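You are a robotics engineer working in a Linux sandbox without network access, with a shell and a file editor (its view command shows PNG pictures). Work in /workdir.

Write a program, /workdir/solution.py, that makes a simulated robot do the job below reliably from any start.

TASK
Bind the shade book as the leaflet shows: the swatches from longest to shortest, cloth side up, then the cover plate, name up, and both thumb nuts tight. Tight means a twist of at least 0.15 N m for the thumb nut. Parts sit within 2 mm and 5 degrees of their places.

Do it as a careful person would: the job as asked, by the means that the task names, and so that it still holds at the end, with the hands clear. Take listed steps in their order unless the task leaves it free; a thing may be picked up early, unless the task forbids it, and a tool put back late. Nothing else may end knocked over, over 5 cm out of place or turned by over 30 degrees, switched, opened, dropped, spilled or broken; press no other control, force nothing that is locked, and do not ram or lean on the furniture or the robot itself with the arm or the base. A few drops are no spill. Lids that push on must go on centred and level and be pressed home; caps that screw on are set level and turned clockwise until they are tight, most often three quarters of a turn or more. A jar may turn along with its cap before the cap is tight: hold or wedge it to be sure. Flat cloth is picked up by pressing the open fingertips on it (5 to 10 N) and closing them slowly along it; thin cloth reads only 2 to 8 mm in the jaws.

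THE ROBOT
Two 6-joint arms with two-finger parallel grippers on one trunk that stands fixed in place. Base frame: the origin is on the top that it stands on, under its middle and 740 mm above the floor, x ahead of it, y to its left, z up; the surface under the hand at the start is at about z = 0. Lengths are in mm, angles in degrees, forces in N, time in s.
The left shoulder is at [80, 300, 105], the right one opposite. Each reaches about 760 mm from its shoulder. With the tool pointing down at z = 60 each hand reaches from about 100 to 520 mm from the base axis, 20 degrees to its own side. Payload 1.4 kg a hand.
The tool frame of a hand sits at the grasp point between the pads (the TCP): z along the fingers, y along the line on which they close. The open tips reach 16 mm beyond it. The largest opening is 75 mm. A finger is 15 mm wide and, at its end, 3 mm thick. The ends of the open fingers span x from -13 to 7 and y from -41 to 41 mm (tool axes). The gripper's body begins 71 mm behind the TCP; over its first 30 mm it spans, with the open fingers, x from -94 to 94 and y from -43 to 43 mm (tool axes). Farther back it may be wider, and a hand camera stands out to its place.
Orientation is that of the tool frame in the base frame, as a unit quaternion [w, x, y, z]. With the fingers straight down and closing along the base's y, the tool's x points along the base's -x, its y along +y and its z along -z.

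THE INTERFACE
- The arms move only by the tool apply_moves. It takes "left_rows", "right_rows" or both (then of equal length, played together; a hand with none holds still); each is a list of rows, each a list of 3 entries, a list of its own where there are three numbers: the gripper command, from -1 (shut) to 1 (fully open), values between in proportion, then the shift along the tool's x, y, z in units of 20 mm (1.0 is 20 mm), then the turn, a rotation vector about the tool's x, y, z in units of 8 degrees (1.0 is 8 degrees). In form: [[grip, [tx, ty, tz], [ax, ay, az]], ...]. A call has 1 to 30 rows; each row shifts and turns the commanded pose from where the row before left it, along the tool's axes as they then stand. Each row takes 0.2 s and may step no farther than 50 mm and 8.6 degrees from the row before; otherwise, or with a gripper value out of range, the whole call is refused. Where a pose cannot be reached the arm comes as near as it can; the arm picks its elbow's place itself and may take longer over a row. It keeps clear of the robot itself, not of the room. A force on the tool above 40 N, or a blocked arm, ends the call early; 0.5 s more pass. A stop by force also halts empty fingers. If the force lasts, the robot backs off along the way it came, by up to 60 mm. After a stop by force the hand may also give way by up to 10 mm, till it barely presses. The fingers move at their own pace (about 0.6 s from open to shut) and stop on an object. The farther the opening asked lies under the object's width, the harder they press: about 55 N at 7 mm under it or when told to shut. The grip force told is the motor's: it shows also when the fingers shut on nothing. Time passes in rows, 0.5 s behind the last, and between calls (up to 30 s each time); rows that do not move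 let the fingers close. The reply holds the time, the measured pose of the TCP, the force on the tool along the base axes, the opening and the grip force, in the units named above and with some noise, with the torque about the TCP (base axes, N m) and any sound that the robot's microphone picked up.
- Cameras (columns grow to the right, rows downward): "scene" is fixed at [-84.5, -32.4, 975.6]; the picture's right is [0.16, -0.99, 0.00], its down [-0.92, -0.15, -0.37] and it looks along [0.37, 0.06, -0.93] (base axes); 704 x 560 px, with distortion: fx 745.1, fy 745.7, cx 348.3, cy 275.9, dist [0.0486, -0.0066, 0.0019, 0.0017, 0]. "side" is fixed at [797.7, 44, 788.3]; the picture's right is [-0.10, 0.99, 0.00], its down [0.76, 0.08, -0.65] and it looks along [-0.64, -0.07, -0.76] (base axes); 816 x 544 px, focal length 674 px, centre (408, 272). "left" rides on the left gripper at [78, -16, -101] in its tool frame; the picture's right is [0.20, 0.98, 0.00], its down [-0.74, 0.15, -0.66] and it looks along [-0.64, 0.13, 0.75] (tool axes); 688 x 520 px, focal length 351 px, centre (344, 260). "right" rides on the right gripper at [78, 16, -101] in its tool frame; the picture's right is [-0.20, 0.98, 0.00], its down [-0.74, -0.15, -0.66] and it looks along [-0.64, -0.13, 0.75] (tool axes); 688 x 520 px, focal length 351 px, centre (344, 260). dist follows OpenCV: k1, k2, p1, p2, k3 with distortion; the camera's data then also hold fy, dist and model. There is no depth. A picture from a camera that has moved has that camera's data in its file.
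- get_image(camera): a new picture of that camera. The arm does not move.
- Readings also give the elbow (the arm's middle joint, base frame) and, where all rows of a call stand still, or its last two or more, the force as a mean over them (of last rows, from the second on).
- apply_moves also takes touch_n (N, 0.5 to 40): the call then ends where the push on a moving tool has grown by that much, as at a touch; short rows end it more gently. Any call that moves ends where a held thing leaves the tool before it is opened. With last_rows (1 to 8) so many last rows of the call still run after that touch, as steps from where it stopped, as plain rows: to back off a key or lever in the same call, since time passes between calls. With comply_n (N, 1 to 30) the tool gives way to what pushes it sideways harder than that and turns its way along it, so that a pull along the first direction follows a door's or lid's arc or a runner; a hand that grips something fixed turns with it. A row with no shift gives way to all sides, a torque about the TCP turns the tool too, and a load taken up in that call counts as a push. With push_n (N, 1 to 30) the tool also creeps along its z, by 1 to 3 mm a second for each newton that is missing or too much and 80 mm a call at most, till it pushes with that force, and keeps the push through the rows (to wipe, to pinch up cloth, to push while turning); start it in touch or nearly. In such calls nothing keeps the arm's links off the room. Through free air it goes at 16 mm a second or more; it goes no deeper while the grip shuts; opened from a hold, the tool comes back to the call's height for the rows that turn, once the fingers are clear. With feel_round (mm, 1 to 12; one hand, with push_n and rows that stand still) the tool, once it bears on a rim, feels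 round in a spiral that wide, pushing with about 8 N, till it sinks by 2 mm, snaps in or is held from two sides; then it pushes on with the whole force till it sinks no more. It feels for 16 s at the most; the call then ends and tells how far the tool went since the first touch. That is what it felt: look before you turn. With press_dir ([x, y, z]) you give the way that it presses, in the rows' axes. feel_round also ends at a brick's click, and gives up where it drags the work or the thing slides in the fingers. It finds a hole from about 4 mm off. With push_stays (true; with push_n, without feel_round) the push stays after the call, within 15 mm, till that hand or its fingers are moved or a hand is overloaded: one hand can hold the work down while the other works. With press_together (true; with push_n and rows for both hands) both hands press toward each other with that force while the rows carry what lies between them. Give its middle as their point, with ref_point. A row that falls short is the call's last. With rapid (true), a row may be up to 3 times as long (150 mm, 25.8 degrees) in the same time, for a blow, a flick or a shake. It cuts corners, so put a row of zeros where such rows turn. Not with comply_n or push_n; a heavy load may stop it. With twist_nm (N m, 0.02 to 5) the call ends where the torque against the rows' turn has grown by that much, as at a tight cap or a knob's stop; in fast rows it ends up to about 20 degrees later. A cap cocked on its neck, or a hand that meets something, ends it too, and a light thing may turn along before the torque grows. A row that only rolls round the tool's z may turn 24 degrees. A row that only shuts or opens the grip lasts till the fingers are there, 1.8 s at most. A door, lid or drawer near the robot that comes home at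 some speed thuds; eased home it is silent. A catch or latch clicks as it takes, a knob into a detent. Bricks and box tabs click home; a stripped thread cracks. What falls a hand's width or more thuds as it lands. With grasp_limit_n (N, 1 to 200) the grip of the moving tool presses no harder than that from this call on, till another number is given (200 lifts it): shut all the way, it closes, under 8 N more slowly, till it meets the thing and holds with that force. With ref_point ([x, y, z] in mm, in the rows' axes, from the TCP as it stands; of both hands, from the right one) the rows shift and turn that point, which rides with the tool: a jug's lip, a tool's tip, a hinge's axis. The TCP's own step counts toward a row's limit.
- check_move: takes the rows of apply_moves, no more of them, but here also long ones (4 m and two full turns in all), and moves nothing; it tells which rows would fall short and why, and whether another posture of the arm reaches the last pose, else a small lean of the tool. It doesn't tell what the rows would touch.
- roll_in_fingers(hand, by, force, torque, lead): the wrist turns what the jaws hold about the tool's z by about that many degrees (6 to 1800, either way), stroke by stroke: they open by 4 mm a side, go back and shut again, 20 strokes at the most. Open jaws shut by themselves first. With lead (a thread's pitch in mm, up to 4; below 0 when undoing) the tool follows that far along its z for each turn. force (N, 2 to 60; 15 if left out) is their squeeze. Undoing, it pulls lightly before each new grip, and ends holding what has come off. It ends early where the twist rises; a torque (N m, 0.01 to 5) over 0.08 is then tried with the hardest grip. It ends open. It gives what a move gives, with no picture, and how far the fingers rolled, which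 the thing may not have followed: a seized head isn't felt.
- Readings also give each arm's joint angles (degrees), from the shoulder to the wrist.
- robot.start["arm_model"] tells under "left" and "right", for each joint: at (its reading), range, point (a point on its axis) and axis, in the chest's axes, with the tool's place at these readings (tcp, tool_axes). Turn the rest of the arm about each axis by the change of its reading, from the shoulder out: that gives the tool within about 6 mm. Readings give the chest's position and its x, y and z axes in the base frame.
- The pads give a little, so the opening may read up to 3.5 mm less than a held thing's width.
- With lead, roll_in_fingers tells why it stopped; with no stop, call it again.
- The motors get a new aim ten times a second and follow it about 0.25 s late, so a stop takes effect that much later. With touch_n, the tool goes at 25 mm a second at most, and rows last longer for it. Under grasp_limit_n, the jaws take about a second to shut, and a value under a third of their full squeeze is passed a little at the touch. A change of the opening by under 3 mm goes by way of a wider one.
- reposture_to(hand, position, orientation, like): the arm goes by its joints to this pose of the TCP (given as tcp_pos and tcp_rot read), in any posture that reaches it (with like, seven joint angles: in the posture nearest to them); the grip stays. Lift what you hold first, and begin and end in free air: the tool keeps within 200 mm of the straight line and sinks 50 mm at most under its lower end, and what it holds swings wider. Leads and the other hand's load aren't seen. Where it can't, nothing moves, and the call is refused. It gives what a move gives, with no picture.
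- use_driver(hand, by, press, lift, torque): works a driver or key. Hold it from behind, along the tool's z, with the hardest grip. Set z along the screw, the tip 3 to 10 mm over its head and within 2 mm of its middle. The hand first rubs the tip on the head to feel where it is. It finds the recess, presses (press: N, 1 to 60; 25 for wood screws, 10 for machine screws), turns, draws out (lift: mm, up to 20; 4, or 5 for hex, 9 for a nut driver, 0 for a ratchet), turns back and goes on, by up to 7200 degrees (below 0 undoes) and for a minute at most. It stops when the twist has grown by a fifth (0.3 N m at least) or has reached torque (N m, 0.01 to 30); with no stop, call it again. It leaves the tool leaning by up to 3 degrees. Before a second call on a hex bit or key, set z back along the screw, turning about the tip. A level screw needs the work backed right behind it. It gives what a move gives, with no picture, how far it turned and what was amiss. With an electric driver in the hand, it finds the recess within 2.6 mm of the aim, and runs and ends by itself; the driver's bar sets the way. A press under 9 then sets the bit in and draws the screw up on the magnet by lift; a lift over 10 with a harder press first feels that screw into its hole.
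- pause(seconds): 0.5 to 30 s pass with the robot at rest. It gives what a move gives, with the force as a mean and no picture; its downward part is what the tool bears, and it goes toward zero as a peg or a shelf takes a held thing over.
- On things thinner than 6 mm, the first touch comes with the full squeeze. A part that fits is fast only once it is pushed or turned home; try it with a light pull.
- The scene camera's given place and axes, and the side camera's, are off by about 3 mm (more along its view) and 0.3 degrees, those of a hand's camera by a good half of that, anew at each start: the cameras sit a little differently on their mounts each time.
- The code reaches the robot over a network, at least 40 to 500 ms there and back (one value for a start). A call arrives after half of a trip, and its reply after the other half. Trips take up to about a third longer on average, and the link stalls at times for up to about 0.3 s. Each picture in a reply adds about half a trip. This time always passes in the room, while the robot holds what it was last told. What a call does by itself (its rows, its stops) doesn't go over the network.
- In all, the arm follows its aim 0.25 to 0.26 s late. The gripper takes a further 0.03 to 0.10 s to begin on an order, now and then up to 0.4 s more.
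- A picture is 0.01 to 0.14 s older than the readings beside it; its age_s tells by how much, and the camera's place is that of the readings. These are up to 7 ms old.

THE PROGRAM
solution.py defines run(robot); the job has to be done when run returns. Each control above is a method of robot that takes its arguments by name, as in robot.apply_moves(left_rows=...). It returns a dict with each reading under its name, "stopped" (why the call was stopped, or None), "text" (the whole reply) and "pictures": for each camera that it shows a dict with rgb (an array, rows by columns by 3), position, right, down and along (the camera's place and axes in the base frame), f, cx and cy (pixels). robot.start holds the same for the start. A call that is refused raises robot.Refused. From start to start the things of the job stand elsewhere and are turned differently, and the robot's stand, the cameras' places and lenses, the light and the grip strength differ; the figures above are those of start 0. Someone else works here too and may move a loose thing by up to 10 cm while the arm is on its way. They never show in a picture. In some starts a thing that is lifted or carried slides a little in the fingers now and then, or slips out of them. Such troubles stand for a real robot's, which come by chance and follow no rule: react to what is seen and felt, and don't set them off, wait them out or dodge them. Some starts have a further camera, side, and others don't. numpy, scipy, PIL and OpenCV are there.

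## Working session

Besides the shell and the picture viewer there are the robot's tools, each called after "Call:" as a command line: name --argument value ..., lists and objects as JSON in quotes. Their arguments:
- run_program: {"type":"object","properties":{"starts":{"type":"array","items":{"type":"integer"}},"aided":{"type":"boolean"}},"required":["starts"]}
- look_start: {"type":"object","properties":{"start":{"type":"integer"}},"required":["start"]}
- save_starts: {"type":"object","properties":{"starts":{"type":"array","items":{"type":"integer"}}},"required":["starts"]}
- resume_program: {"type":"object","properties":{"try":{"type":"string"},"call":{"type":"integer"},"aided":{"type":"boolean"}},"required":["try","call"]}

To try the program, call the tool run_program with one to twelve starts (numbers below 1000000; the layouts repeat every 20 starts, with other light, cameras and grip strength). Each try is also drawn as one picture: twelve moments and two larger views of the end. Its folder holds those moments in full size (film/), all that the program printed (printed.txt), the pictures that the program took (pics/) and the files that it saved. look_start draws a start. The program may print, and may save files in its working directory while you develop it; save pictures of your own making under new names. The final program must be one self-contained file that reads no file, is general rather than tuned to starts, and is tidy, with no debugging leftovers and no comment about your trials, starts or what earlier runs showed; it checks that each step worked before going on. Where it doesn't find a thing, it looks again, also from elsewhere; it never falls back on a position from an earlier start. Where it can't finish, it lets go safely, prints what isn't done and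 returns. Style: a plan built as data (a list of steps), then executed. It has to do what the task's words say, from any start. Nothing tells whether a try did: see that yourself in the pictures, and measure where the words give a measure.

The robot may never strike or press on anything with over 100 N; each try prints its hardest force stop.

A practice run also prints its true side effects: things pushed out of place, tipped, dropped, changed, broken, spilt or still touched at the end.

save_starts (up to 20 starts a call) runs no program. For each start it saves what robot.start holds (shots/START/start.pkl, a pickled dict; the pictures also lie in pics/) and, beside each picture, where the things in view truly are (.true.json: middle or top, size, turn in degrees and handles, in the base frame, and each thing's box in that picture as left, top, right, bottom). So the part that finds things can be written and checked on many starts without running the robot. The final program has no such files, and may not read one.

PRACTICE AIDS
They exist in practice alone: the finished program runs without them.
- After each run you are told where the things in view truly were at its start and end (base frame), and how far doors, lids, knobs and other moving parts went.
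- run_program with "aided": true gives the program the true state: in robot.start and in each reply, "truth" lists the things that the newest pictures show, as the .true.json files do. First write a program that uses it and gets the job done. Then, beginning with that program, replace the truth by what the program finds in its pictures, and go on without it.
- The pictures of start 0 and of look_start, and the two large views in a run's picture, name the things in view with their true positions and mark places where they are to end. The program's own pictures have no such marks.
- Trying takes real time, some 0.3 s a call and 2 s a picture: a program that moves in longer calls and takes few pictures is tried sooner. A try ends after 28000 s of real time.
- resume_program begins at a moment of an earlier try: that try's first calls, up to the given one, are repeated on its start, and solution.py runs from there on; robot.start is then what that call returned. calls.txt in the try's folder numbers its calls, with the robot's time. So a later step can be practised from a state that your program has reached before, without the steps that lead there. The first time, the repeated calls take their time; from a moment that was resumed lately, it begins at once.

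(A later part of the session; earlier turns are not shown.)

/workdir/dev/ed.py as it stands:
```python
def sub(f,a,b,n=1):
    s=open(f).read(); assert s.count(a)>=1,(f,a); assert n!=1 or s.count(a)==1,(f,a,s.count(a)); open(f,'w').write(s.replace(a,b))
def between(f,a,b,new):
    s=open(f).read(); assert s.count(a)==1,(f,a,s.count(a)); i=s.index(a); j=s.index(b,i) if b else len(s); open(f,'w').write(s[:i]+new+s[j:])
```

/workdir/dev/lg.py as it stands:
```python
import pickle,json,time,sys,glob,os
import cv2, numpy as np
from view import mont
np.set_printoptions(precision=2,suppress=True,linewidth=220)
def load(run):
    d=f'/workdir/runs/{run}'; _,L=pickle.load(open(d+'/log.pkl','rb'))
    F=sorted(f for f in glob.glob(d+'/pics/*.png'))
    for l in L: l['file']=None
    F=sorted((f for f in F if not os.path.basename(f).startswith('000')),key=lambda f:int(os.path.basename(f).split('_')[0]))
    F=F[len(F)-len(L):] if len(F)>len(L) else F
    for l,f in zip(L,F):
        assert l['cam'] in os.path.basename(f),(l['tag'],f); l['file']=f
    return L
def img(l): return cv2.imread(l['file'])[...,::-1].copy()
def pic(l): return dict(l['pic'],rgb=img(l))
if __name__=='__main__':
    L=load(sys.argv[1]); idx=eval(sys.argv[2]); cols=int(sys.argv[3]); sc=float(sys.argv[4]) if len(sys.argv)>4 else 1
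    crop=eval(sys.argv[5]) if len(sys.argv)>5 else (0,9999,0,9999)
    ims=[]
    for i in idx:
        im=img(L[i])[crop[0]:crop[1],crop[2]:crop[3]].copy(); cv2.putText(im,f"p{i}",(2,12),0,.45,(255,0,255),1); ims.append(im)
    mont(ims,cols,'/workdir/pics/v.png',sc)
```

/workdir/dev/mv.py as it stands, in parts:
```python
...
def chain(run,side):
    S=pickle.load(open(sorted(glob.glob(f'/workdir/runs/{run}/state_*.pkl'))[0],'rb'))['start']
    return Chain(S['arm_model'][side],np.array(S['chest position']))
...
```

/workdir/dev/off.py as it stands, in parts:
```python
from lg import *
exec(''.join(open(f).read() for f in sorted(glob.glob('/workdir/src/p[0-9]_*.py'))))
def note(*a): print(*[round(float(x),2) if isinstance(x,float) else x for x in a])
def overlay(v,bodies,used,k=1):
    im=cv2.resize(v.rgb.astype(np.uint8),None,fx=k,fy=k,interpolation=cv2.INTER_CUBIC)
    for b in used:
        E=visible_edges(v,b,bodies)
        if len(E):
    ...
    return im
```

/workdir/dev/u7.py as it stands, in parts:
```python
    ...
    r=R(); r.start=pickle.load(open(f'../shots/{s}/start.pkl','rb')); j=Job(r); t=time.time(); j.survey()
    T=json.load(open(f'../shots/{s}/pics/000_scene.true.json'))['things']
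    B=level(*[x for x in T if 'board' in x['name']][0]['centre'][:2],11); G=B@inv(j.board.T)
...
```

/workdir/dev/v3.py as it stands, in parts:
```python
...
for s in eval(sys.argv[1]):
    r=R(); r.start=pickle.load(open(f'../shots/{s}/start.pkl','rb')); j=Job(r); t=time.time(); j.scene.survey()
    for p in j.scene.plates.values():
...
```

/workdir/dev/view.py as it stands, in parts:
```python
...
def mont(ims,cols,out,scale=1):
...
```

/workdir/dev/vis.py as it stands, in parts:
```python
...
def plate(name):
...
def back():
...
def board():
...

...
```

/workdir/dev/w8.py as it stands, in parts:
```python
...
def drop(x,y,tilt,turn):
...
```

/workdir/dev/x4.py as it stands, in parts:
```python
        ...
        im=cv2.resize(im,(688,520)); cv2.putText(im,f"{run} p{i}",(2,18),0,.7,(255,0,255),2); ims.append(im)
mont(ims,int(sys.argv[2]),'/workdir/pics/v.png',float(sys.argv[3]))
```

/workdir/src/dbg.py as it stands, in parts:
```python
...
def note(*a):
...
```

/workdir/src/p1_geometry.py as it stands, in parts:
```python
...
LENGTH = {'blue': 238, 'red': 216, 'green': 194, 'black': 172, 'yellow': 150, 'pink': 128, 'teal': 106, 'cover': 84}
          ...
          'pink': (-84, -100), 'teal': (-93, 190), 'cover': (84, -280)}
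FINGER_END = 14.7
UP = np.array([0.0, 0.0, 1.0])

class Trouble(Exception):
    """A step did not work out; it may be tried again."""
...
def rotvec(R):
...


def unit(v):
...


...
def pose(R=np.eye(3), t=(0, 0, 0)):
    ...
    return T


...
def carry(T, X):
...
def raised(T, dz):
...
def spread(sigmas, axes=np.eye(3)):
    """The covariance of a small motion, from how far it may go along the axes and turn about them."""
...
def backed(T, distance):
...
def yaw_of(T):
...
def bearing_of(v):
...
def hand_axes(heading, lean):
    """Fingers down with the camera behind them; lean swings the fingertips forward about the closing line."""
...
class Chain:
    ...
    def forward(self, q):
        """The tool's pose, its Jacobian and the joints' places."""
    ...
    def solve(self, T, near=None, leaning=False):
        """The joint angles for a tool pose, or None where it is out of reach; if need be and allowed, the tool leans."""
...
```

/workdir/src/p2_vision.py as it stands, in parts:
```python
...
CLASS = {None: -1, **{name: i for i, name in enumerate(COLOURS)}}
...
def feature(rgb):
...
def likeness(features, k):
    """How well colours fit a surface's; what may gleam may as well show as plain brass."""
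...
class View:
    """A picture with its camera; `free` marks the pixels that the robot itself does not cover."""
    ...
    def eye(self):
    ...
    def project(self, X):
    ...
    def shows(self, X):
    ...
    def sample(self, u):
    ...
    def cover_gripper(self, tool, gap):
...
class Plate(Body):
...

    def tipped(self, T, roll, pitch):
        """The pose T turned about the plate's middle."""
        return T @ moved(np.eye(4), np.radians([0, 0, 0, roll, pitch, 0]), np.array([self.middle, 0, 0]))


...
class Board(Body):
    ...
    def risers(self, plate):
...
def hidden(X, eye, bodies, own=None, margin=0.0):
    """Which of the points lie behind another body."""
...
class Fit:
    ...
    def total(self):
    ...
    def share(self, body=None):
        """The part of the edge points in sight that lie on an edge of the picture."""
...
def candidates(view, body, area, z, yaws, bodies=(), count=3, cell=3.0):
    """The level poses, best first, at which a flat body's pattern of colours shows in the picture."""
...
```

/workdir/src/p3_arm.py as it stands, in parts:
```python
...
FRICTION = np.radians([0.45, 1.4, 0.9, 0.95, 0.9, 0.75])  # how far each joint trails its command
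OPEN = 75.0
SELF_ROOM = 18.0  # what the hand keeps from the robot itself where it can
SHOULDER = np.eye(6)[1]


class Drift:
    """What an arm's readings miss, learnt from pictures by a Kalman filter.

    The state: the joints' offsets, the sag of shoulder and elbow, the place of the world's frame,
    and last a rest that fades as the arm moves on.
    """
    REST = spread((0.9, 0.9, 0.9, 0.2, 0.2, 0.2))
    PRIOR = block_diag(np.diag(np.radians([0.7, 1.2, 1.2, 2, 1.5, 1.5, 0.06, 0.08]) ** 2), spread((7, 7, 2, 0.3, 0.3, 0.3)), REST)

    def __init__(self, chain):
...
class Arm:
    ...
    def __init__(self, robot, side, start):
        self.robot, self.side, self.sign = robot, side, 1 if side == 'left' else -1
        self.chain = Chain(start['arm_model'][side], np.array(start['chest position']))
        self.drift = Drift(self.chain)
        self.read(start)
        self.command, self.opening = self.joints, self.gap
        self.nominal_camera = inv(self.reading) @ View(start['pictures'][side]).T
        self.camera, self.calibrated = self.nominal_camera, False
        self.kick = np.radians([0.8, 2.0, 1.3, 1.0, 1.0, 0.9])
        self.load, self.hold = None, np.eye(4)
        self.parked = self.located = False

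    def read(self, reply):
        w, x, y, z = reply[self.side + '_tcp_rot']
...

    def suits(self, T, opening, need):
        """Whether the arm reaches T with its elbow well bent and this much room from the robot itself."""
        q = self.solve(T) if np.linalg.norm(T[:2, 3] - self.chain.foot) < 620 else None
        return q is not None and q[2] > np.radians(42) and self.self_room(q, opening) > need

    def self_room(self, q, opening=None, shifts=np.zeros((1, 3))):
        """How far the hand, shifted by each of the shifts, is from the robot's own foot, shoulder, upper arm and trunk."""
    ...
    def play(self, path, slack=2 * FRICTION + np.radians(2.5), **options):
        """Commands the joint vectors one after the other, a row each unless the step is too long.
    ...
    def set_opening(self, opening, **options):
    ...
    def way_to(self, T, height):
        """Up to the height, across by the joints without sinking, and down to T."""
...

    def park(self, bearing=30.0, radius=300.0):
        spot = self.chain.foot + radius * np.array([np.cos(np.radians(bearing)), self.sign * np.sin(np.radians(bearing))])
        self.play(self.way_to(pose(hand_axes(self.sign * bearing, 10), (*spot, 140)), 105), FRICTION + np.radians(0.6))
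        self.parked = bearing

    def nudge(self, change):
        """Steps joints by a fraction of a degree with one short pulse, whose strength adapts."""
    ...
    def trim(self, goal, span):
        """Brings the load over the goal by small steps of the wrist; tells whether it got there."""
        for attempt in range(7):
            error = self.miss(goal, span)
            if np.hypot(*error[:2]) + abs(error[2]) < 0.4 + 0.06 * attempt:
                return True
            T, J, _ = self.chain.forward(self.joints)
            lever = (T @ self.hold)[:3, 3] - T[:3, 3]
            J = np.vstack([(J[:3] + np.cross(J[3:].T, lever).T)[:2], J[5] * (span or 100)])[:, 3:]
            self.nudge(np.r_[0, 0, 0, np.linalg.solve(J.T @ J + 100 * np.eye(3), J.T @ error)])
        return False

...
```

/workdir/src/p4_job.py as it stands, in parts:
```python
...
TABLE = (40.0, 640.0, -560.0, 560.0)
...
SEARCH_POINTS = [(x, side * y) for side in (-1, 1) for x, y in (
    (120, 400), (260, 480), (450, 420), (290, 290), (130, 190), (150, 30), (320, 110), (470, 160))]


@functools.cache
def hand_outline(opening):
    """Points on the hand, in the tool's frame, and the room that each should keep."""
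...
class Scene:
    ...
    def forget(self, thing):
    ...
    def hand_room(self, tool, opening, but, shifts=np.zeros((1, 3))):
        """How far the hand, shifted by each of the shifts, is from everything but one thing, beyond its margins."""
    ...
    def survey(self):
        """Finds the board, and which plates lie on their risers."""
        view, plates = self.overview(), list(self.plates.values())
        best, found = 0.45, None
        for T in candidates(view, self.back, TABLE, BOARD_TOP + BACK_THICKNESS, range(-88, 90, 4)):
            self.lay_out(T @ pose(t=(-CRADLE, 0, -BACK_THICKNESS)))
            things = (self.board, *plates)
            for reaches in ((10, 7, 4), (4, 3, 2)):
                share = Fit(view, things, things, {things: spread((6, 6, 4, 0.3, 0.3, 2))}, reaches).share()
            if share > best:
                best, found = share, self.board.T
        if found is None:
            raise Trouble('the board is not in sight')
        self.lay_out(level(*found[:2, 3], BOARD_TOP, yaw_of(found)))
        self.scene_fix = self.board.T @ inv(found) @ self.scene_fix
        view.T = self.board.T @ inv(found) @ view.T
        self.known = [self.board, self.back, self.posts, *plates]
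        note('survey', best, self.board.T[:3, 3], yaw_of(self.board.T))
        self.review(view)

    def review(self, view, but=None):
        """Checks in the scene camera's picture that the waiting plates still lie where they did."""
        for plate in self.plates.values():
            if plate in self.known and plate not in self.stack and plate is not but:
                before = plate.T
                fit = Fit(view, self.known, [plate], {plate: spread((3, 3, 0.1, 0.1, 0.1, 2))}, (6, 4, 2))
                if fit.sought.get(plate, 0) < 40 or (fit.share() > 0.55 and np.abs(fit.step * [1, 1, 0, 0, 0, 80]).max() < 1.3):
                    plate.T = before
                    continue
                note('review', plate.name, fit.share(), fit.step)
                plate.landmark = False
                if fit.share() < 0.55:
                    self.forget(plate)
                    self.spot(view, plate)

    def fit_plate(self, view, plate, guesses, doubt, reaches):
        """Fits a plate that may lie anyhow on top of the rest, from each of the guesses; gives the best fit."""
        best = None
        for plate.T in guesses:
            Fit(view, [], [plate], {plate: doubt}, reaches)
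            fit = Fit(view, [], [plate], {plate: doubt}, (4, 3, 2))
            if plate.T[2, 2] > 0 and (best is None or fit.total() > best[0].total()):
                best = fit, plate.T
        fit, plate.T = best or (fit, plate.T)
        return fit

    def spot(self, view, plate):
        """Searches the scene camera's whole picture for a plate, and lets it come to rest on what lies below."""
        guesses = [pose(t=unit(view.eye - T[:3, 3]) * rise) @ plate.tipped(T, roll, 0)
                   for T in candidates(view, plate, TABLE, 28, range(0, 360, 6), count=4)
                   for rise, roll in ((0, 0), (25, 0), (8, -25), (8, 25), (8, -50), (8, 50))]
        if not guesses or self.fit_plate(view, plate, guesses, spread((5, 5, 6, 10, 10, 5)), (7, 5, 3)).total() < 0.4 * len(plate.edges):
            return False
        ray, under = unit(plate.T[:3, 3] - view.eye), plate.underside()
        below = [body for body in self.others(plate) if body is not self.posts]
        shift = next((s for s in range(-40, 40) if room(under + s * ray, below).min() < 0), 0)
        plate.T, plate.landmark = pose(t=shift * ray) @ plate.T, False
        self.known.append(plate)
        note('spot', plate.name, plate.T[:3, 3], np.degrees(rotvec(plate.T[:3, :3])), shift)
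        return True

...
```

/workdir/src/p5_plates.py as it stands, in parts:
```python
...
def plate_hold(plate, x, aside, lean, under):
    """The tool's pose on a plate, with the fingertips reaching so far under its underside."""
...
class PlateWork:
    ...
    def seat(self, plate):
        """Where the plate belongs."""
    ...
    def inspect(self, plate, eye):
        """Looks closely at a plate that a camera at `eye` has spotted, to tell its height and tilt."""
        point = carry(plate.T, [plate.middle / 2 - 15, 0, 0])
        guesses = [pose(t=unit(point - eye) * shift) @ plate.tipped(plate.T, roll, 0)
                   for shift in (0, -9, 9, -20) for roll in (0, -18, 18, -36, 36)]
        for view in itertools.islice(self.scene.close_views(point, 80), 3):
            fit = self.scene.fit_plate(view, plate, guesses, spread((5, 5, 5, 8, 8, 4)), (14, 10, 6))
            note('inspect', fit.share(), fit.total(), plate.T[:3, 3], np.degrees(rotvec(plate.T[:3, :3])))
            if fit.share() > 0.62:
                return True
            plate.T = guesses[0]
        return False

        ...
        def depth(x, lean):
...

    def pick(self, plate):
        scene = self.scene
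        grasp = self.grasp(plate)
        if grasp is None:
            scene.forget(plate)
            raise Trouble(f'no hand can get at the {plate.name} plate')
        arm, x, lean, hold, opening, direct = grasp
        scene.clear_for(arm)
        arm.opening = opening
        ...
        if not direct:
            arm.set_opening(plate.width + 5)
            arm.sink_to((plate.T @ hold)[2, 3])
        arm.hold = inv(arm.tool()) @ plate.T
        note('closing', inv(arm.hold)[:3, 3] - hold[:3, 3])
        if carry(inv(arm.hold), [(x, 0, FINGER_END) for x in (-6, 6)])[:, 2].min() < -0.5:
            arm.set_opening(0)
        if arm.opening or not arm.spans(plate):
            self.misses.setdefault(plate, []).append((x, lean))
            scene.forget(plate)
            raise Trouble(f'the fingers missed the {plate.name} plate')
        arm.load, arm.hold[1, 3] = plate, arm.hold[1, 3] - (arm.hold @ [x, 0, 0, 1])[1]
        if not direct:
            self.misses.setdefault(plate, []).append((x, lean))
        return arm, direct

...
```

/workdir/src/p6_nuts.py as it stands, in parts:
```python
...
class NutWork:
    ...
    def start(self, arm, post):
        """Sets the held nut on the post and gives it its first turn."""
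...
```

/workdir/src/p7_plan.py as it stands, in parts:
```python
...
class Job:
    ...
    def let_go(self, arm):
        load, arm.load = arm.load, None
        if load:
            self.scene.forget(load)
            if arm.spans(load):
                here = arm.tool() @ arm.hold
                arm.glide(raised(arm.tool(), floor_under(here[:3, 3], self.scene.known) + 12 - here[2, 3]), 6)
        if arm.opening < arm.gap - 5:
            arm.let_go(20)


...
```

```bash
cd /workdir; ls shots; ls shots/2 shots/2/pics; cat shots/2/pics/*scene*.true.json | head -c 1500; ls runs | tail -15; cat dev/view.py
```

```text
0
1
10
11
12
13
14
15
16
17
18
19
2
3
4
5
6
7
8
9
shots/2:
pics
start.pkl

shots/2/pics:
000_left.json
000_left.png
000_left.true.json
000_right.json
000_right.png
000_right.true.json
000_scene.json
000_scene.png
000_scene.true.json
000_side.json
000_side.png
000_side.true.json
{"time_s": 0.0, "things": [{"name": "blue swatch", "centre": [337.0, -110.0, 22.0], "size": [56.0, 238.0, 3.0], "yaw": -90.0, "tilt": 0, "foot_top_z": [20.0, 23.0], "box": [425, 175, 466, 331]}, {"name": "red swatch", "centre": [348.0, 360.0, 22.0], "size": [56.0, 216.0, 3.0], "yaw": -90.0, "tilt": 0, "foot_top_z": [20.0, 23.0], "box": [109, 171, 154, 310]}, {"name": "green swatch", "centre": [359.0, 180.0, 22.0], "size": [56.0, 194.0, 3.0], "yaw": -90.0, "tilt": 0, "foot_top_z": [20.0, 23.0], "box": [227, 172, 272, 298]}, {"name": "black swatch", "centre": [405.0, 270.0, 22.0], "size": [56.0, 172.0, 3.0], "yaw": -90.0, "tilt": 0, "foot_top_z": [20.0, 23.0], "box": [168, 150, 214, 258]}, {"name": "yellow swatch", "centre": [416.0, -20.0, 22.0], "size": [56.0, 150.0, 3.0], "yaw": -90.0, "tilt": 0, "foot_top_z": [20.0, 23.0], "box": [365, 153, 403, 248]}, {"name": "pink swatch", "centre":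 [256.0, -20.0, 22.0], "size": [56.0, 128.0, 3.0], "yaw": -90.0, "tilt": 0, "foot_top_z": [20.0, 23.0], "box": [364, 261, 403, 347]}, {"name": "teal swatch", "centre": [247.0, 270.0, 22.0], "size": [56.0, 106.0, 3.0], "yaw": -90.0, "tilt": 0, "foot_top_z": [20.0, 23.0], "box": [161, 270, 206, 343]}, {"name": "cover plate", "centre": [424.0, -200.0, 22.0], "size": [56.0, 84.0, 4.0], "yaw": -90.0, "tilt": 0, "foot_top_z": [20.0, 24.0], "box": [484, 170, 524, 224]}, {"name": "thumb nut", "centre": [401.0, -294.0, 7.0], "size": [25.0, 25.0, 14.0], "yaw": 12.0, "tilt": 0, "foot_top_z": [0.0, 14.0], 018_start88
018_start89
018_start90
018_start91
018_start92
018_start98
018_start99
019_start80
019_start81
019_start82
019_start83
019_start84
019_start85
019_start86
019_start87
import sys,pickle,cv2,numpy as np
def mont(ims,cols,out,scale=1):
    ims=[cv2.resize(i,None,fx=scale,fy=scale,interpolation=cv2.INTER_CUBIC if scale>1 else cv2.INTER_AREA) for i in ims]
    H=max(i.shape[0] for i in ims);W=max(i.shape[1] for i in ims)
    ims=[np.pad(i,((0,H-i.shape[0]),(0,W-i.shape[1]),(0,0))) for i in ims]
    while len(ims)%cols: ims.append(ims[0]*0)
    cv2.imwrite(out,np.vstack([np.hstack(ims[i:i+cols]) for i in range(0,len(ims),cols)])[...,::-1])
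if __name__=='__main__':
    st,L=pickle.load(open(f'../runs/{sys.argv[1]}/log.pkl','rb'))
    idx=eval(sys.argv[2]); cols=int(sys.argv[3]); sc=float(sys.argv[4]) if len(sys.argv)>4 else 1
    crop=eval(sys.argv[5]) if len(sys.argv)>5 else (0,9999,0,9999)
    ims=[]
    for i in idx:
        im=L[i]['pic']['rgb'][crop[0]:crop[1],crop[2]:crop[3]].copy(); cv2.putText(im,f"{i} {L[i]['tag']}",(2,12),0,.4,(255,255,0),1); ims.append(im)
    mont(ims,cols,'../pics/v.png',sc)
```

```bash
cd /workdir/dev; cat > y1.py <<'EOF'
from off import *
ims=[]
for s in (2,0,1,10):
    st=pickle.load(open(f'../shots/{s}/start.pkl','rb'))
    tr=json.load(open(f'../shots/{s}/pics/000_scene.true.json'))['things']
    print(s,[(t['name'],t['centre'],t['size']) for t in tr if 'swatch' not in t['name'] and 'nut' not in t['name'] and 'cover' not in t['name']])
    by=[t for t in tr if t['name'].startswith('blue')][0]['centre'][1]+190
    for cam in ('scene','side'):
        if cam not in st['pictures']: continue
        v=View(st['pictures'][cam]); im=v.rgb.astype(np.uint8).copy()
        for y in range(-450,-801,-50):
            u=v.project(np.array([[x,by+y,0] for x in np.linspace(-50,700,30)]))
            cv2.polylines(im,[u.round().astype(np.int32)],False,(255,0,0) if y%100==0 else (0,0,255),1)
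            cv2.putText(im,str(-y),tuple(u[14].astype(int).tolist()),0,.35,(0,0,0),1)
        ims.append(im)
mont(ims[:6],2,'/workdir/pics/v.png',1)
EOF
python3 y1.py
```

```text
2 [('shade book back', [335.0, 80.0, 34.0], [70.0, 260.0, 46.0]), ('shade book board', [340.0, 80.0, 10.0], [660.0, 320.0, 20.0]), ('shade book leaflet', [623.0, 84.0, 133.0], [420.0, 193.0, 265.0])]
0 [('shade book leaflet', [572.0, 47.0, 133.0], [420.0, 193.0, 265.0]), ('shade book back', [285.0, 30.0, 34.0], [70.0, 260.0, 46.0]), ('shade book board', [290.0, 30.0, 10.0], [660.0, 320.0, 20.0])]
1 [('shade book leaflet', [568.0, -44.0, 133.0], [420.0, 193.0, 265.0]), ('shade book back', [285.0, -20.0, 34.0], [70.0, 260.0, 46.0]), ('shade book board', [290.0, -20.0, 10.0], [660.0, 320.0, 20.0])]
10 [('shade book back', [335.0, 80.0, 34.0], [70.0, 260.0, 46.0]), ('shade book board', [340.0, 80.0, 10.0], [660.0, 320.0, 20.0]), ('shade book leaflet', [615.0, 80.0, 133.0], [420.0, 193.0, 265.0])]
```

View /workdir/pics/v.png

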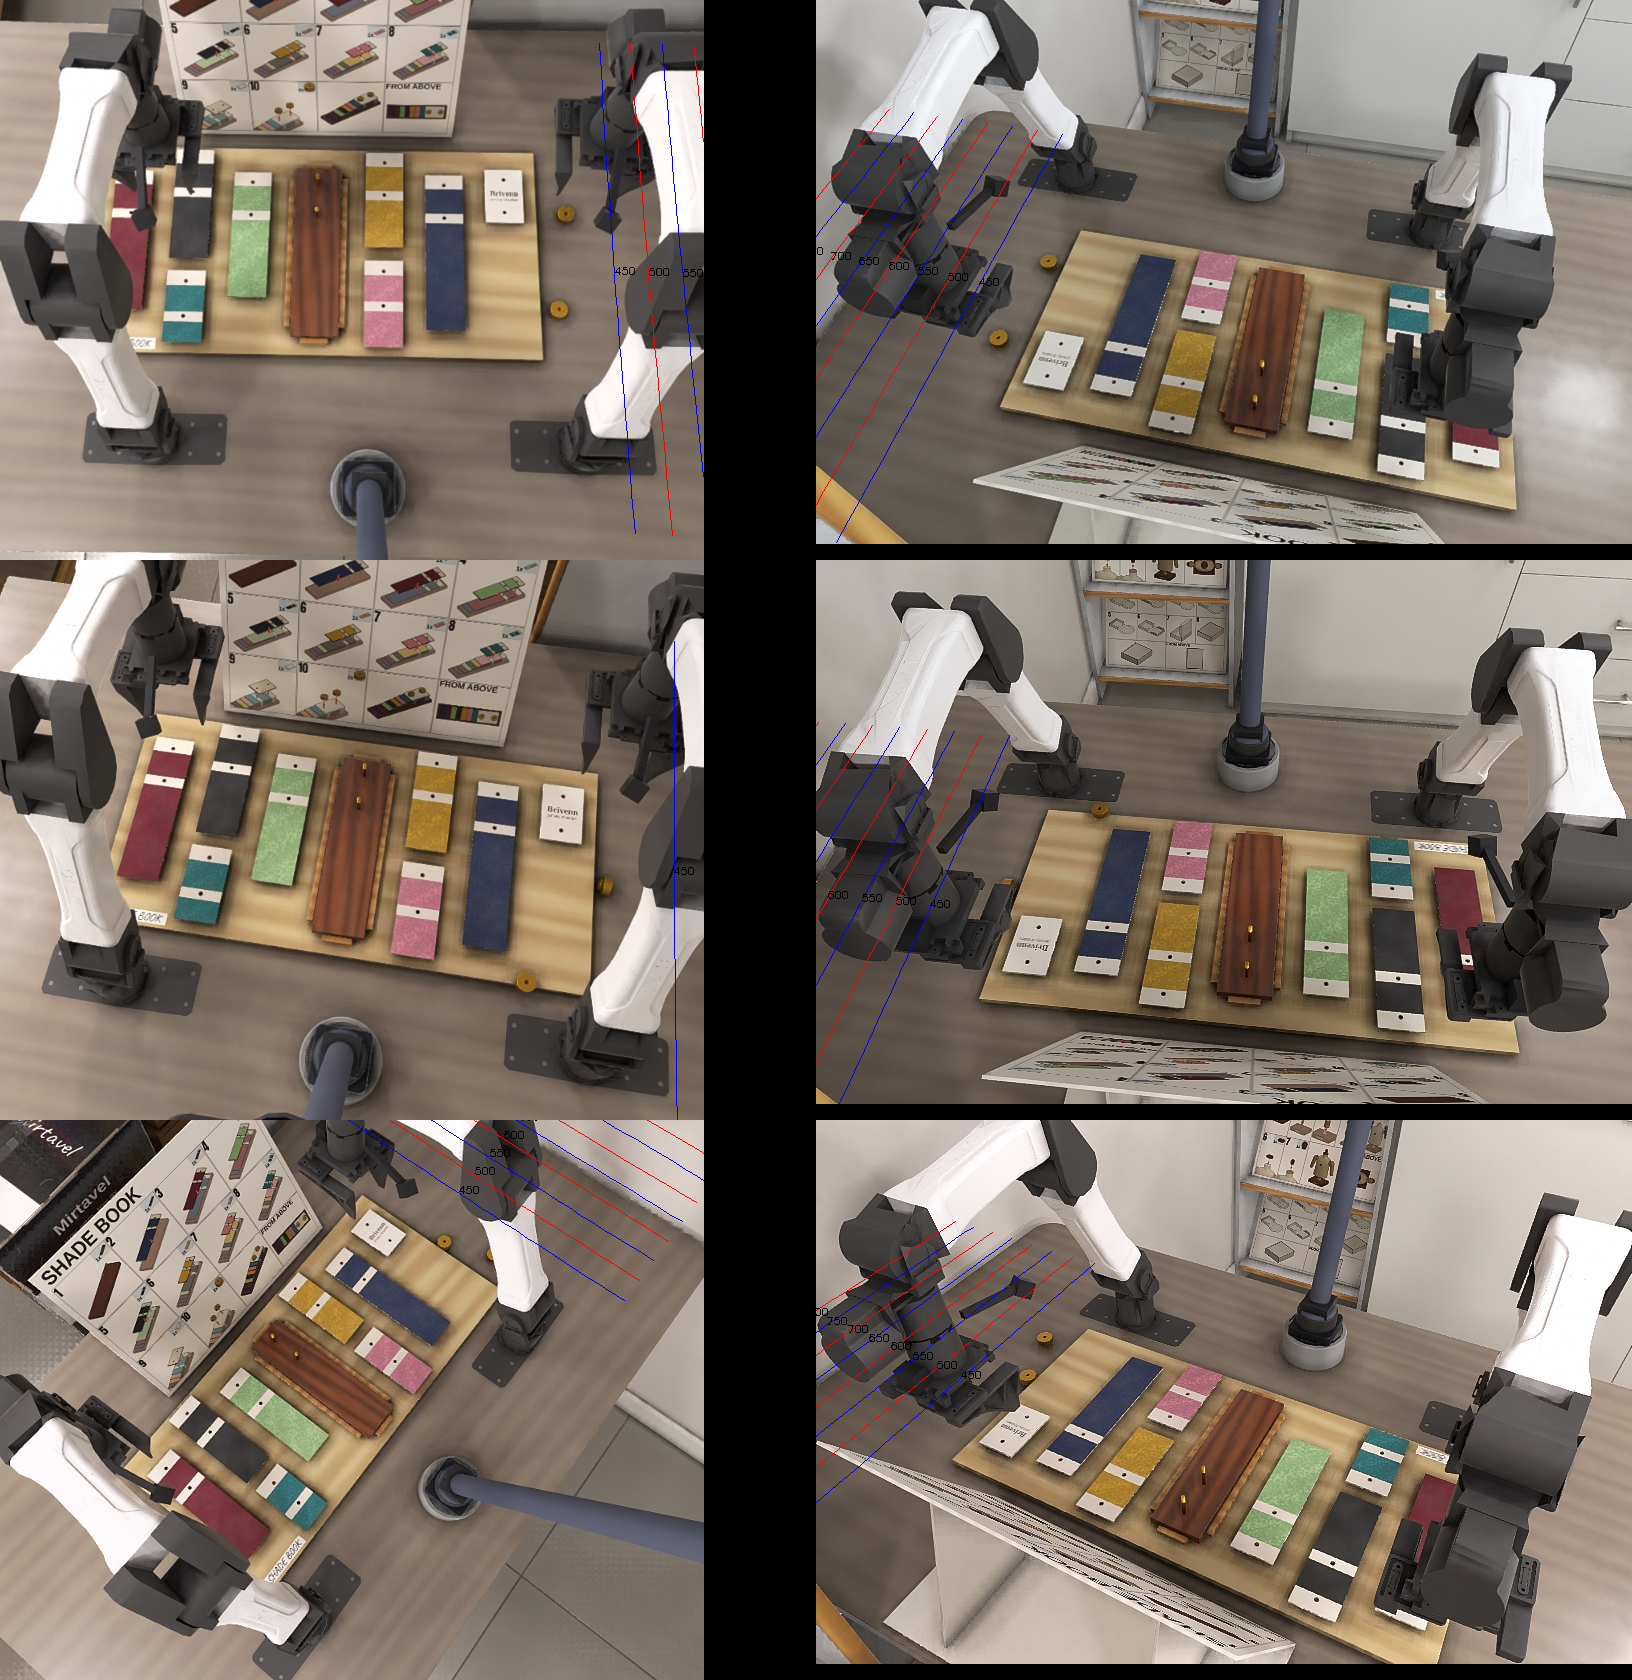

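```bash
cd /workdir/dev; cat > y1.py <<'EOF'
from off import *
ims=[]
for s in range(20):
    st=pickle.load(open(f'../shots/{s}/start.pkl','rb'))
    tr=json.load(open(f'../shots/{s}/pics/000_scene.true.json'))['things']
    b=[t for t in tr if t['name'].endswith('board')][0]; by=b['centre'][1]
    print(s,b['centre'],b['yaw'],[(t['centre'][0]-b['centre'][0],t['centre'][1]-by) for t in tr if 'nut' in t['name']],[(t['centre'][0]-b['centre'][0],t['centre'][1]-by,t['yaw']) for t in tr if 'leaflet' in t['name']])
    for cam in ('scene',):
        v=View(st['pictures'][cam]); im=v.rgb.astype(np.uint8).copy()
        X=np.array([[x,by-650,0] for x in np.linspace(-50,700,30)])
        if v.shows(X).sum()<5: continue
        for u in v.project(X): cv2.circle(im,tuple(u.round().astype(int).tolist()),2,(255,0,0),-1)
        cv2.putText(im,str(s),(5,20),0,.7,(255,0,255),2)
        ims.append(im)
mont(ims[:9],3,'/workdir/pics/v.png',.75)
EOF
python3 y1.py
```

```text
0 [290.0, 30.0, 10.0] -90.0 [(-158.0, -247.0), (-8.0, -344.0)] [(282.0, 17.0, -90.0)]
1 [290.0, -20.0, 10.0] -90.0 [(-20.0, -344.0), (-106.0, -378.0)] [(278.0, -24.0, -91.0)]
2 [340.0, 80.0, 10.0] -90.0 [(61.0, -374.0), (-86.0, -356.0)] [(283.0, 4.0, -90.0)]
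3 [340.0, -20.0, 10.0] -90.0 [(-143.0, -342.0), (-6.0, -377.0)] [(279.0, -28.0, -90.0)]
4 [340.0, -20.0, 10.0] -90.0 [(-158.0, -345.0), (-61.0, -350.0)] [(283.0, 1.0, -90.0)]
5 [340.0, 80.0, 10.0] -90.0 [(-179.0, -278.0), (-182.0, -337.0)] [(275.0, 0.0, -90.0)]
6 [340.0, -20.0, 10.0] -90.0 [(-132.0, -375.0), (-186.0, -123.0)] [(275.0, 0.0, -90.0)]
7 [340.0, 30.0, 10.0] -90.0 [(-176.0, -36.0), (-129.0, -253.0)] [(276.0, 4.0, -90.0)]
8 [340.0, 80.0, 10.0] -90.0 [(-82.0, -299.0), (-23.0, -348.0)] [(275.0, 0.0, -90.0)]
9 [340.0, -20.0, 10.0] -90.0 [(-175.0, -34.0), (-67.0, -365.0)] [(273.0, 2.0, -90.0)]
10 [340.0, 80.0, 10.0] -90.0 [(-145.0, -306.0), (-197.0, -157.0)] [(275.0, 0.0, -90.0)]
11 [340.0, -20.0, 10.0] -90.0 [(-179.0, -87.0), (-17.0, -274.0)] [(275.0, 0.0, -90.0)]
12 [340.0, 80.0, 10.0] -90.0 [(-79.0, -349.0), (-190.0, -248.0)] [(274.0, -3.0, -90.0)]
13 [340.0, -20.0, 10.0] -90.0 [(-192.0, -143.0), (-203.0, -294.0)] [(275.0, -19.0, -91.0)]
14 [340.0, -20.0, 10.0] -90.0 [(-120.0, -376.0), (-189.0, -284.0)] [(275.0, 0.0, -90.0)]
15 [340.0, -20.0, 10.0] -90.0 [(121.0, -364.0), (-194.0, -208.0)] [(275.0, 0.0, -90.0)]
16 [340.0, 30.0, 10.0] -90.0 [(-1.0, -274.0), (-91.0, -340.0)] [(276.0, -8.0, -89.0)]
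17 [340.0, -20.0, 10.0] -90.0 [(-113.0, -372.0), (-194.0, -302.0)] [(281.0, -4.0, -90.0)]
18 [340.0, -20.0, 10.0] -90.0 [(-169.0, -355.0), (135.0, -342.0)] [(278.0, -5.0, -89.0)]
19 [340.0, 80.0, 10.0] -90.0 [(-155.0, -294.0), (-25.0, -339.0)] [(285.0, -5.0, -90.0)]
```

View /workdir/pics/v.png

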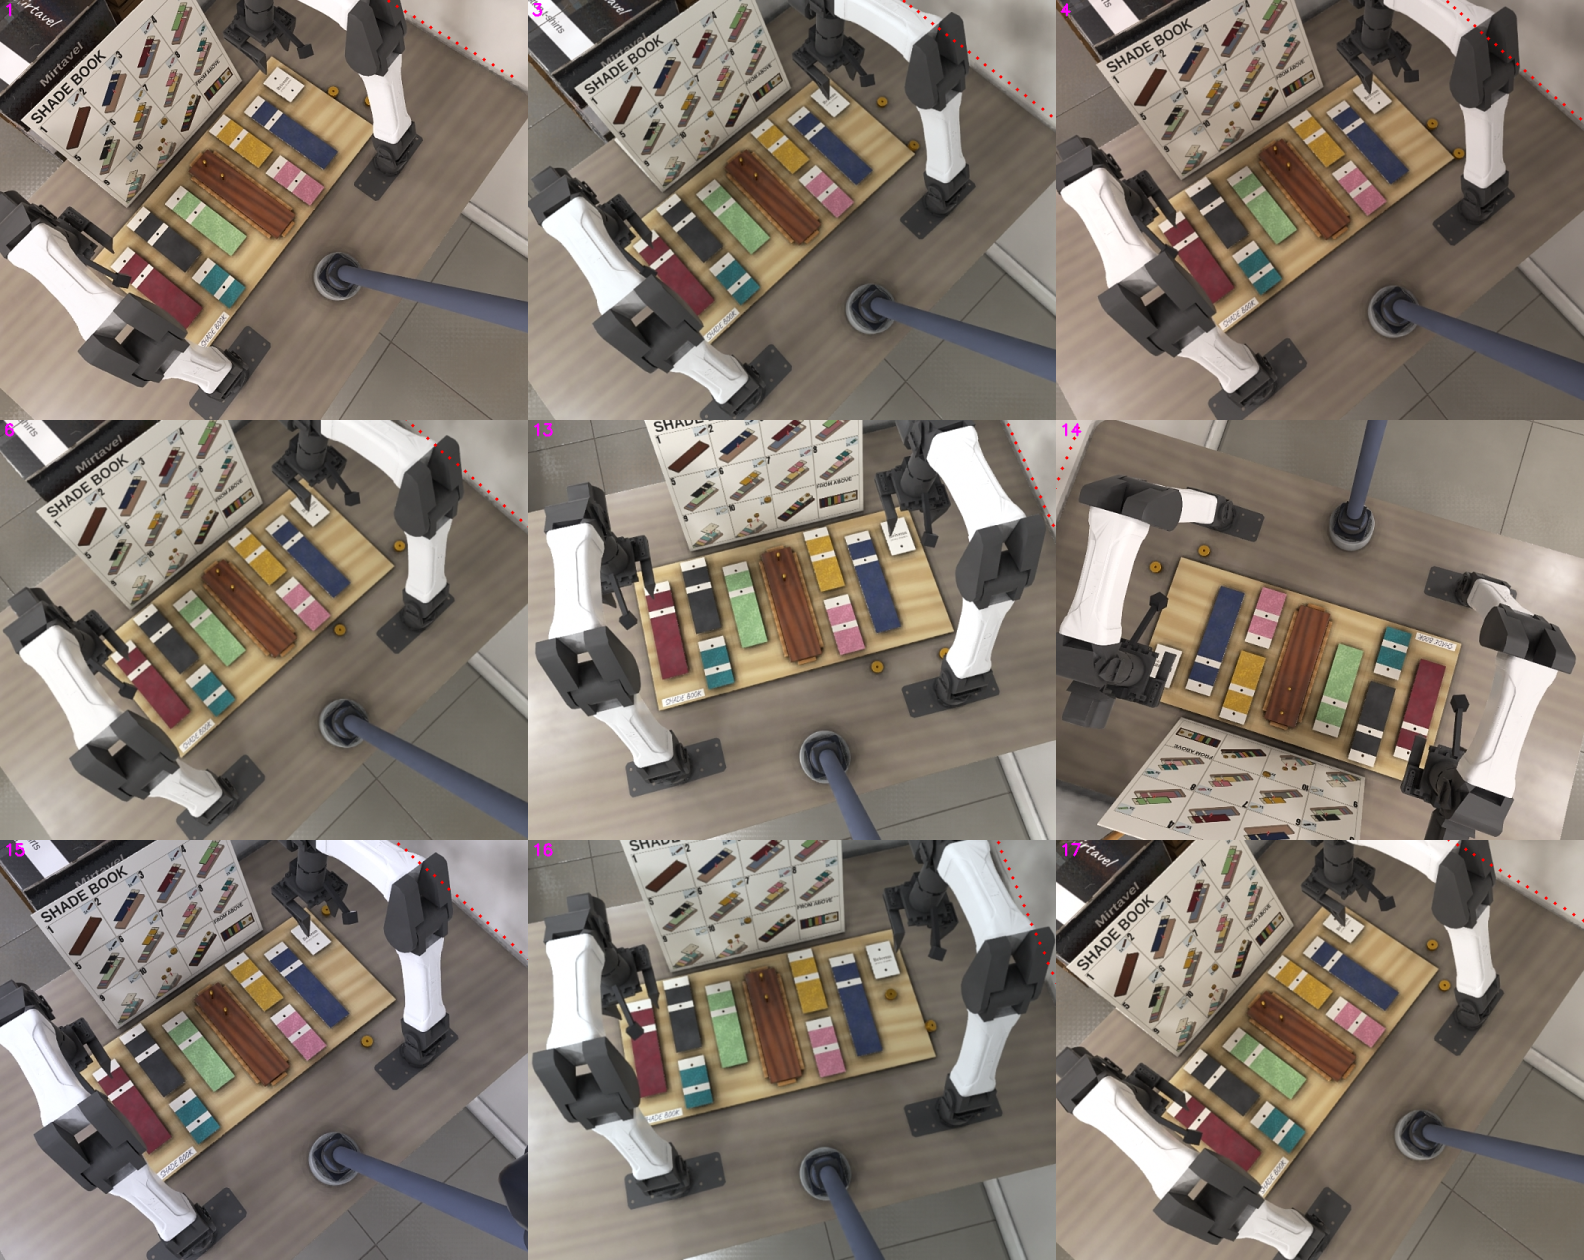

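```bash
cd /workdir/src; mkdir -p old/v19; cp p*.py dbg.py old/v19/; PYTHONPATH=../dev python3 - <<'EOF'
from ed import *
# wall
sub('p1_geometry.py',"""FINGER_END = 14.7
""","""WALL = 640.0  # the table ends at a wall, this far to the right of the board's middle
FINGER_END = 14.7
""")
sub('p3_arm.py',"""SHOULDER = np.eye(6)[1]
""","""HAND_RADIUS, WRIST_RADIUS = 125.0, 75.0  # what the hand's axis and the arm's joints keep from the wall
SHOULDER = np.eye(6)[1]
""")
sub('p3_arm.py',"""        self.parked = self.located = False
""","""        self.parked = self.located = False
        self.wall = -abs(self.chain.foot[1]) - 2 * HAND_RADIUS  # taken to be close until the board is found
""")
sub('p3_arm.py','''        """Whether the arm reaches T with its elbow well bent and this much room from the robot itself."""
        q = self.solve(T) if np.linalg.norm(T[:2, 3] - self.chain.foot) < 620 else None
        return q is not None and q[2] > np.radians(42) and self.self_room(q, opening) > need
''','''        """Whether the arm reaches T with its elbow well bent, clear of the wall, and with this much room from the robot itself."""
        q = self.solve(T) if np.linalg.norm(T[:2, 3] - self.chain.foot) < 620 else None
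        return (q is not None and q[2] > np.radians(bend) and self.self_room(q, opening) > need
                and min(backed(T, 95)[1, 3] - HAND_RADIUS, self.chain.forward(q)[2][:, 1].min() - WRIST_RADIUS) > self.wall)
''')
sub('p3_arm.py',"def suits(self, T, opening, need):","def suits(self, T, opening, need, bend=42.0):")
between('p3_arm.py',"    def park(self","        self.parked = bearing",'''    def park(self, bearing=30.0, radius=300.0):
        spot = self.chain.foot + radius * np.array([np.cos(np.radians(bearing)), self.sign * np.sin(np.radians(bearing))])
        spot[1] = max(spot[1], self.wall + HAND_RADIUS)
        axes = hand_axes(bearing_of(spot - self.chain.foot), 10)
        self.play(self.way_to(pose(axes, (*spot, 140)), 105), FRICTION + np.radians(0.6))
''')
sub('p4_job.py',"""        self.known = [self.board, self.back, self.posts, *plates]
""","""        self.known = [self.board, self.back, self.posts, *plates]
        for arm in self.arms:
            arm.wall = carry(self.board.T, [0, -WALL, 0])[1]
""")
sub('p4_job.py',"(120, 400), (260, 480), (450, 420)","(120, 400), (260, 430), (450, 420)")
# neighbours stay obstacles
sub('p4_job.py',"""                    self.forget(plate)
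                    self.spot(view, plate)
""","""                    self.forget(plate)
                    if not self.spot(view, plate):
                        plate.T = before
                        self.known.append(plate)
""")
# colour check and the cover's way round
sub('p2_vision.py',"""    def tipped(self""",'''    def shows_its_colour(self, view):
        """Whether the picture shows, where the plate lies, its own colour rather than another plate's."""
        colours = [CLASS.get(name, CLASS['white']) for name in LENGTH]
        own = CLASS.get(self.name, CLASS['white'])
        X = carry(self.T, self.patches[self.patches[:, 3] == own, :3])
        features = feature(view.sample(view.project(X)[None]))[0, view.shows(X)]
        return max(colours, key=lambda k: likeness(features, k).sum()) == own

    def tipped(self''')
sub('p4_job.py',"if plate.T[2, 2] > 0 and (best is None or fit.total() > best[0].total()):","if plate.T[2, 2] > 0 and plate.shows_its_colour(view) and (best is None or fit.total() > best[0].total()):")
sub('p4_job.py','''from each of the guesses; gives the best fit."""
        best = None
''','''from each of the guesses.

        Gives how many of its edge points the best fit has matched, and their share of those in sight.
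        """
        best = (0.0, 0.0, plate.T)
''')
between('p4_job.py',"            if plate.T[2, 2] > 0 and plate.shows","    def spot(",'''            if plate.T[2, 2] > 0 and fit.total() > best[0] and plate.shows_its_colour(view):
                best = fit.total(), fit.share(), plate.T
        total, share, plate.T = best
        return total, share

''')
between('p4_job.py',"        guesses = [pose(t=unit(view.eye - T[:3, 3]) * rise)","            return False",'''        yaws = yaw_of(plate.T) + np.arange(-84, 85, 6) if plate.name == 'cover' else range(0, 360, 6)
        guesses = [pose(t=unit(view.eye - T[:3, 3]) * rise) @ plate.tipped(T, roll, 0)
                   for T in candidates(view, plate, TABLE, 28, yaws, count=4)
                   for rise, roll in ((0, 0), (25, 0), (8, -25), (8, 25), (8, -50), (8, 50))]
        before = plate.T
        if self.fit_plate(view, plate, guesses, spread((5, 5, 6, 10, 10, 5)), (7, 5, 3))[0] < 0.4 * len(plate.edges):
            plate.T = before
''')
sub('p4_job.py','''and lets it come to rest on what lies below."""
''','''and lets it come to rest on what lies below.

        The cover's outline is the same both ways round: it is taken not to have turned about since it was last seen.
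        """
''')
between('p5_plates.py',"            fit = self.scene.fit_plate(view","                return True",'''            _, share = self.scene.fit_plate(view, plate, guesses, spread((5, 5, 5, 8, 8, 4)), (14, 10, 6))
            note('inspect', share, plate.T[:3, 3], np.degrees(rotvec(plate.T[:3, :3])))
            if share > 0.62:
''')
between('p5_plates.py',"        @functools.cache\n        def reached","    def pick(",'''        places = {'here': (plate.T, 45), 'posts': (self.seat(plate), 60 - self.seat(plate)[2, 3] + scene.back.T[2, 3]),
                  'risers': (scene.board.risers(plate), 30)}

        @functools.cache
        def reached(arm, x, lean, place):
            T, rise = places[place]
            return all(arm.suits(raised(T, dz) @ plate_hold(plate, x, 0, lean, 3.5), OPEN, 8, 48) for dz in (0, rise))

        least, best = np.inf, None
        for cost, arm, x, lean, opening, aside in sorted(options, key=lambda o: o[0]):
            if cost > least:
                break
            under = depth(x, lean)
            if under is None or not reached(arm, x, lean, 'here'):
                continue
            cramped = max(0.0, 0.5 * (under > 3) - scene.hand_room(plate.T @ plate_hold(plate, x, aside, lean, under), opening + 2, plate))
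            direct = x > -40 and under > 1.5 and reached(arm, x, lean, 'posts')
            cost += 12 * cramped + max(0, 2 - under) * (10 + 0.5 * abs(lean)) + 60 * (not direct)
            if cramped < 6 and cost < least and (direct or reached(arm, x, lean, 'risers')):
                least, best = cost, (arm, x, lean, plate_hold(plate, x, aside, lean, min(3.5, under + 2)), opening, direct)
                note('  option', cost, arm.side, x, lean, aside, opening, direct, 'under', under, 'cramped', cramped)
        return best

''')
sub('p5_plates.py',"""            self.misses.setdefault(plate, []).append((x, lean))
            scene.forget(plate)
            raise Trouble(f'the fingers missed""","""            self.misses.setdefault(plate, []).append((x, lean))
            scene.forget(plate)
            arm.set_opening(opening)
            raise Trouble(f'the fingers missed""")
sub('p7_plan.py',"        if arm.opening < arm.gap - 5:\n","        if arm.opening < max(arm.gap - 5, 1):\n")
EOF
cat > ../dev/final.py <<'EOF'
import glob,ast,re
src=''.join(open(f).read() for f in sorted(glob.glob('/workdir/src/p[0-9]_*.py')))
L=src.split('\n'); drop=set()
for n in ast.walk(ast.parse(src)):
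    if isinstance(n,ast.Expr) and isinstance(n.value,ast.Call) and getattr(n.value.func,'id','') in('note','checkpoint'): drop|=set(range(n.lineno-1,n.end_lineno))
    if isinstance(n,ast.Assign) and ast.unparse(n.targets[0]) in('view.fit','view.held'): drop.add(n.lineno-1)
out='\n'.join(l for i,l in enumerate(L) if i not in drop); ast.parse(out); open('/workdir/solution.py','w').write(out)
print(len(out.split('\n')),'lines; longest',max(map(len,out.split('\n'))))
EOF
python3 ../dev/final.py; python3 -m pyflakes ../solution.py 2>&1 | head
cd ../dev; cat > y2.py <<'EOF'
from off import *
import collections
bad=collections.Counter(); n=0
for run in sorted(glob.glob('../runs/01[89]_*')):
    run=os.path.basename(run); L=load(run)
    for l in L:
        if 'bodies' not in l: continue
        v=View(pic(l)); v.T=l['T']
        if 'tool' in l: v.cover_gripper(l['tool'],l['gap'])
        if l['cam']!='scene' and np.random.rand()>.15: continue
        P={nm:Plate(nm) for nm,T in l['bodies'] if nm in LENGTH}
        for nm,T in l['bodies']:
            if nm in P: P[nm].T=T
        for nm,p in P.items():
            X=carry(p.T,p.patches[:,:3]); vis=v.shows(X)&~hidden(X,v.eye,P.values(),p)
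            if vis.sum()<.6*len(X) or (~v.shows(X)).sum()+vis.sum()<.9*len(X): continue
            n+=1
            if not p.shows_its_colour(v): bad[(run,l['cam'],nm)]+=1
print(n,sum(bad.values()),bad)
EOF
python3 y2.py
```

```text
1785 lines; longest 139
python3.13: No module named pyflakes
964 121 Counter({('019_start86', 'scene', 'green'): 22, ('019_start84', 'scene', 'yellow'): 11, ('019_start85', 'scene', 'pink'): 9, ('019_start81', 'scene', 'pink'): 8, ('019_start82', 'scene', 'blue'): 8, ('019_start87', 'scene', 'black'): 8, ('019_start85', 'scene', 'green'): 5, ('019_start83', 'scene', 'pink'): 4, ('019_start81', 'scene', 'blue'): 3, ('019_start83', 'scene', 'teal'): 3, ('019_start86', 'right', 'red'): 3, ('019_start86', 'scene', 'blue'): 3, ('019_start81', 'scene', 'black'): 2, ('019_start81', 'scene', 'yellow'): 2, ('019_start82', 'scene', 'red'): 2, ('019_start82', 'scene', 'black'): 2, ('019_start82', 'scene', 'pink'): 2, ('019_start85', 'scene', 'yellow'): 2, ('019_start80', 'scene', 'black'): 1, ('019_start81', 'scene', 'red'): 1, ('019_start81', 'scene', 'green'): 1, ('019_start82', 'scene', 'green'): 1, ('019_start82', 'scene', 'yellow'): 1, ('019_start83', 'scene', 'blue'): 1, ('019_start83', 'scene', 'red'): 1, ('019_start83', 'scene', 'green'): 1, ('019_start83', 'scene', 'black'): 1, ('019_start83', 'scene', 'yellow'): 1, ('019_start84', 'scene', 'blue'): 1, ('019_start84', 'scene', 'red'): 1, ('019_start84', 'scene', 'green'): 1, ('019_start84', 'scene', 'black'): 1, ('019_start85', 'scene', 'blue'): 1, ('019_start85', 'scene', 'red'): 1, ('019_start85', 'scene', 'black'): 1, ('019_start86', 'scene', 'black'): 1, ('019_start87', 'scene', 'blue'): 1, ('019_start87', 'scene', 'red'): 1, ('019_start87', 'scene', 'green'): 1, ('019_start87', 'scene',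 'yellow'): 1})
```

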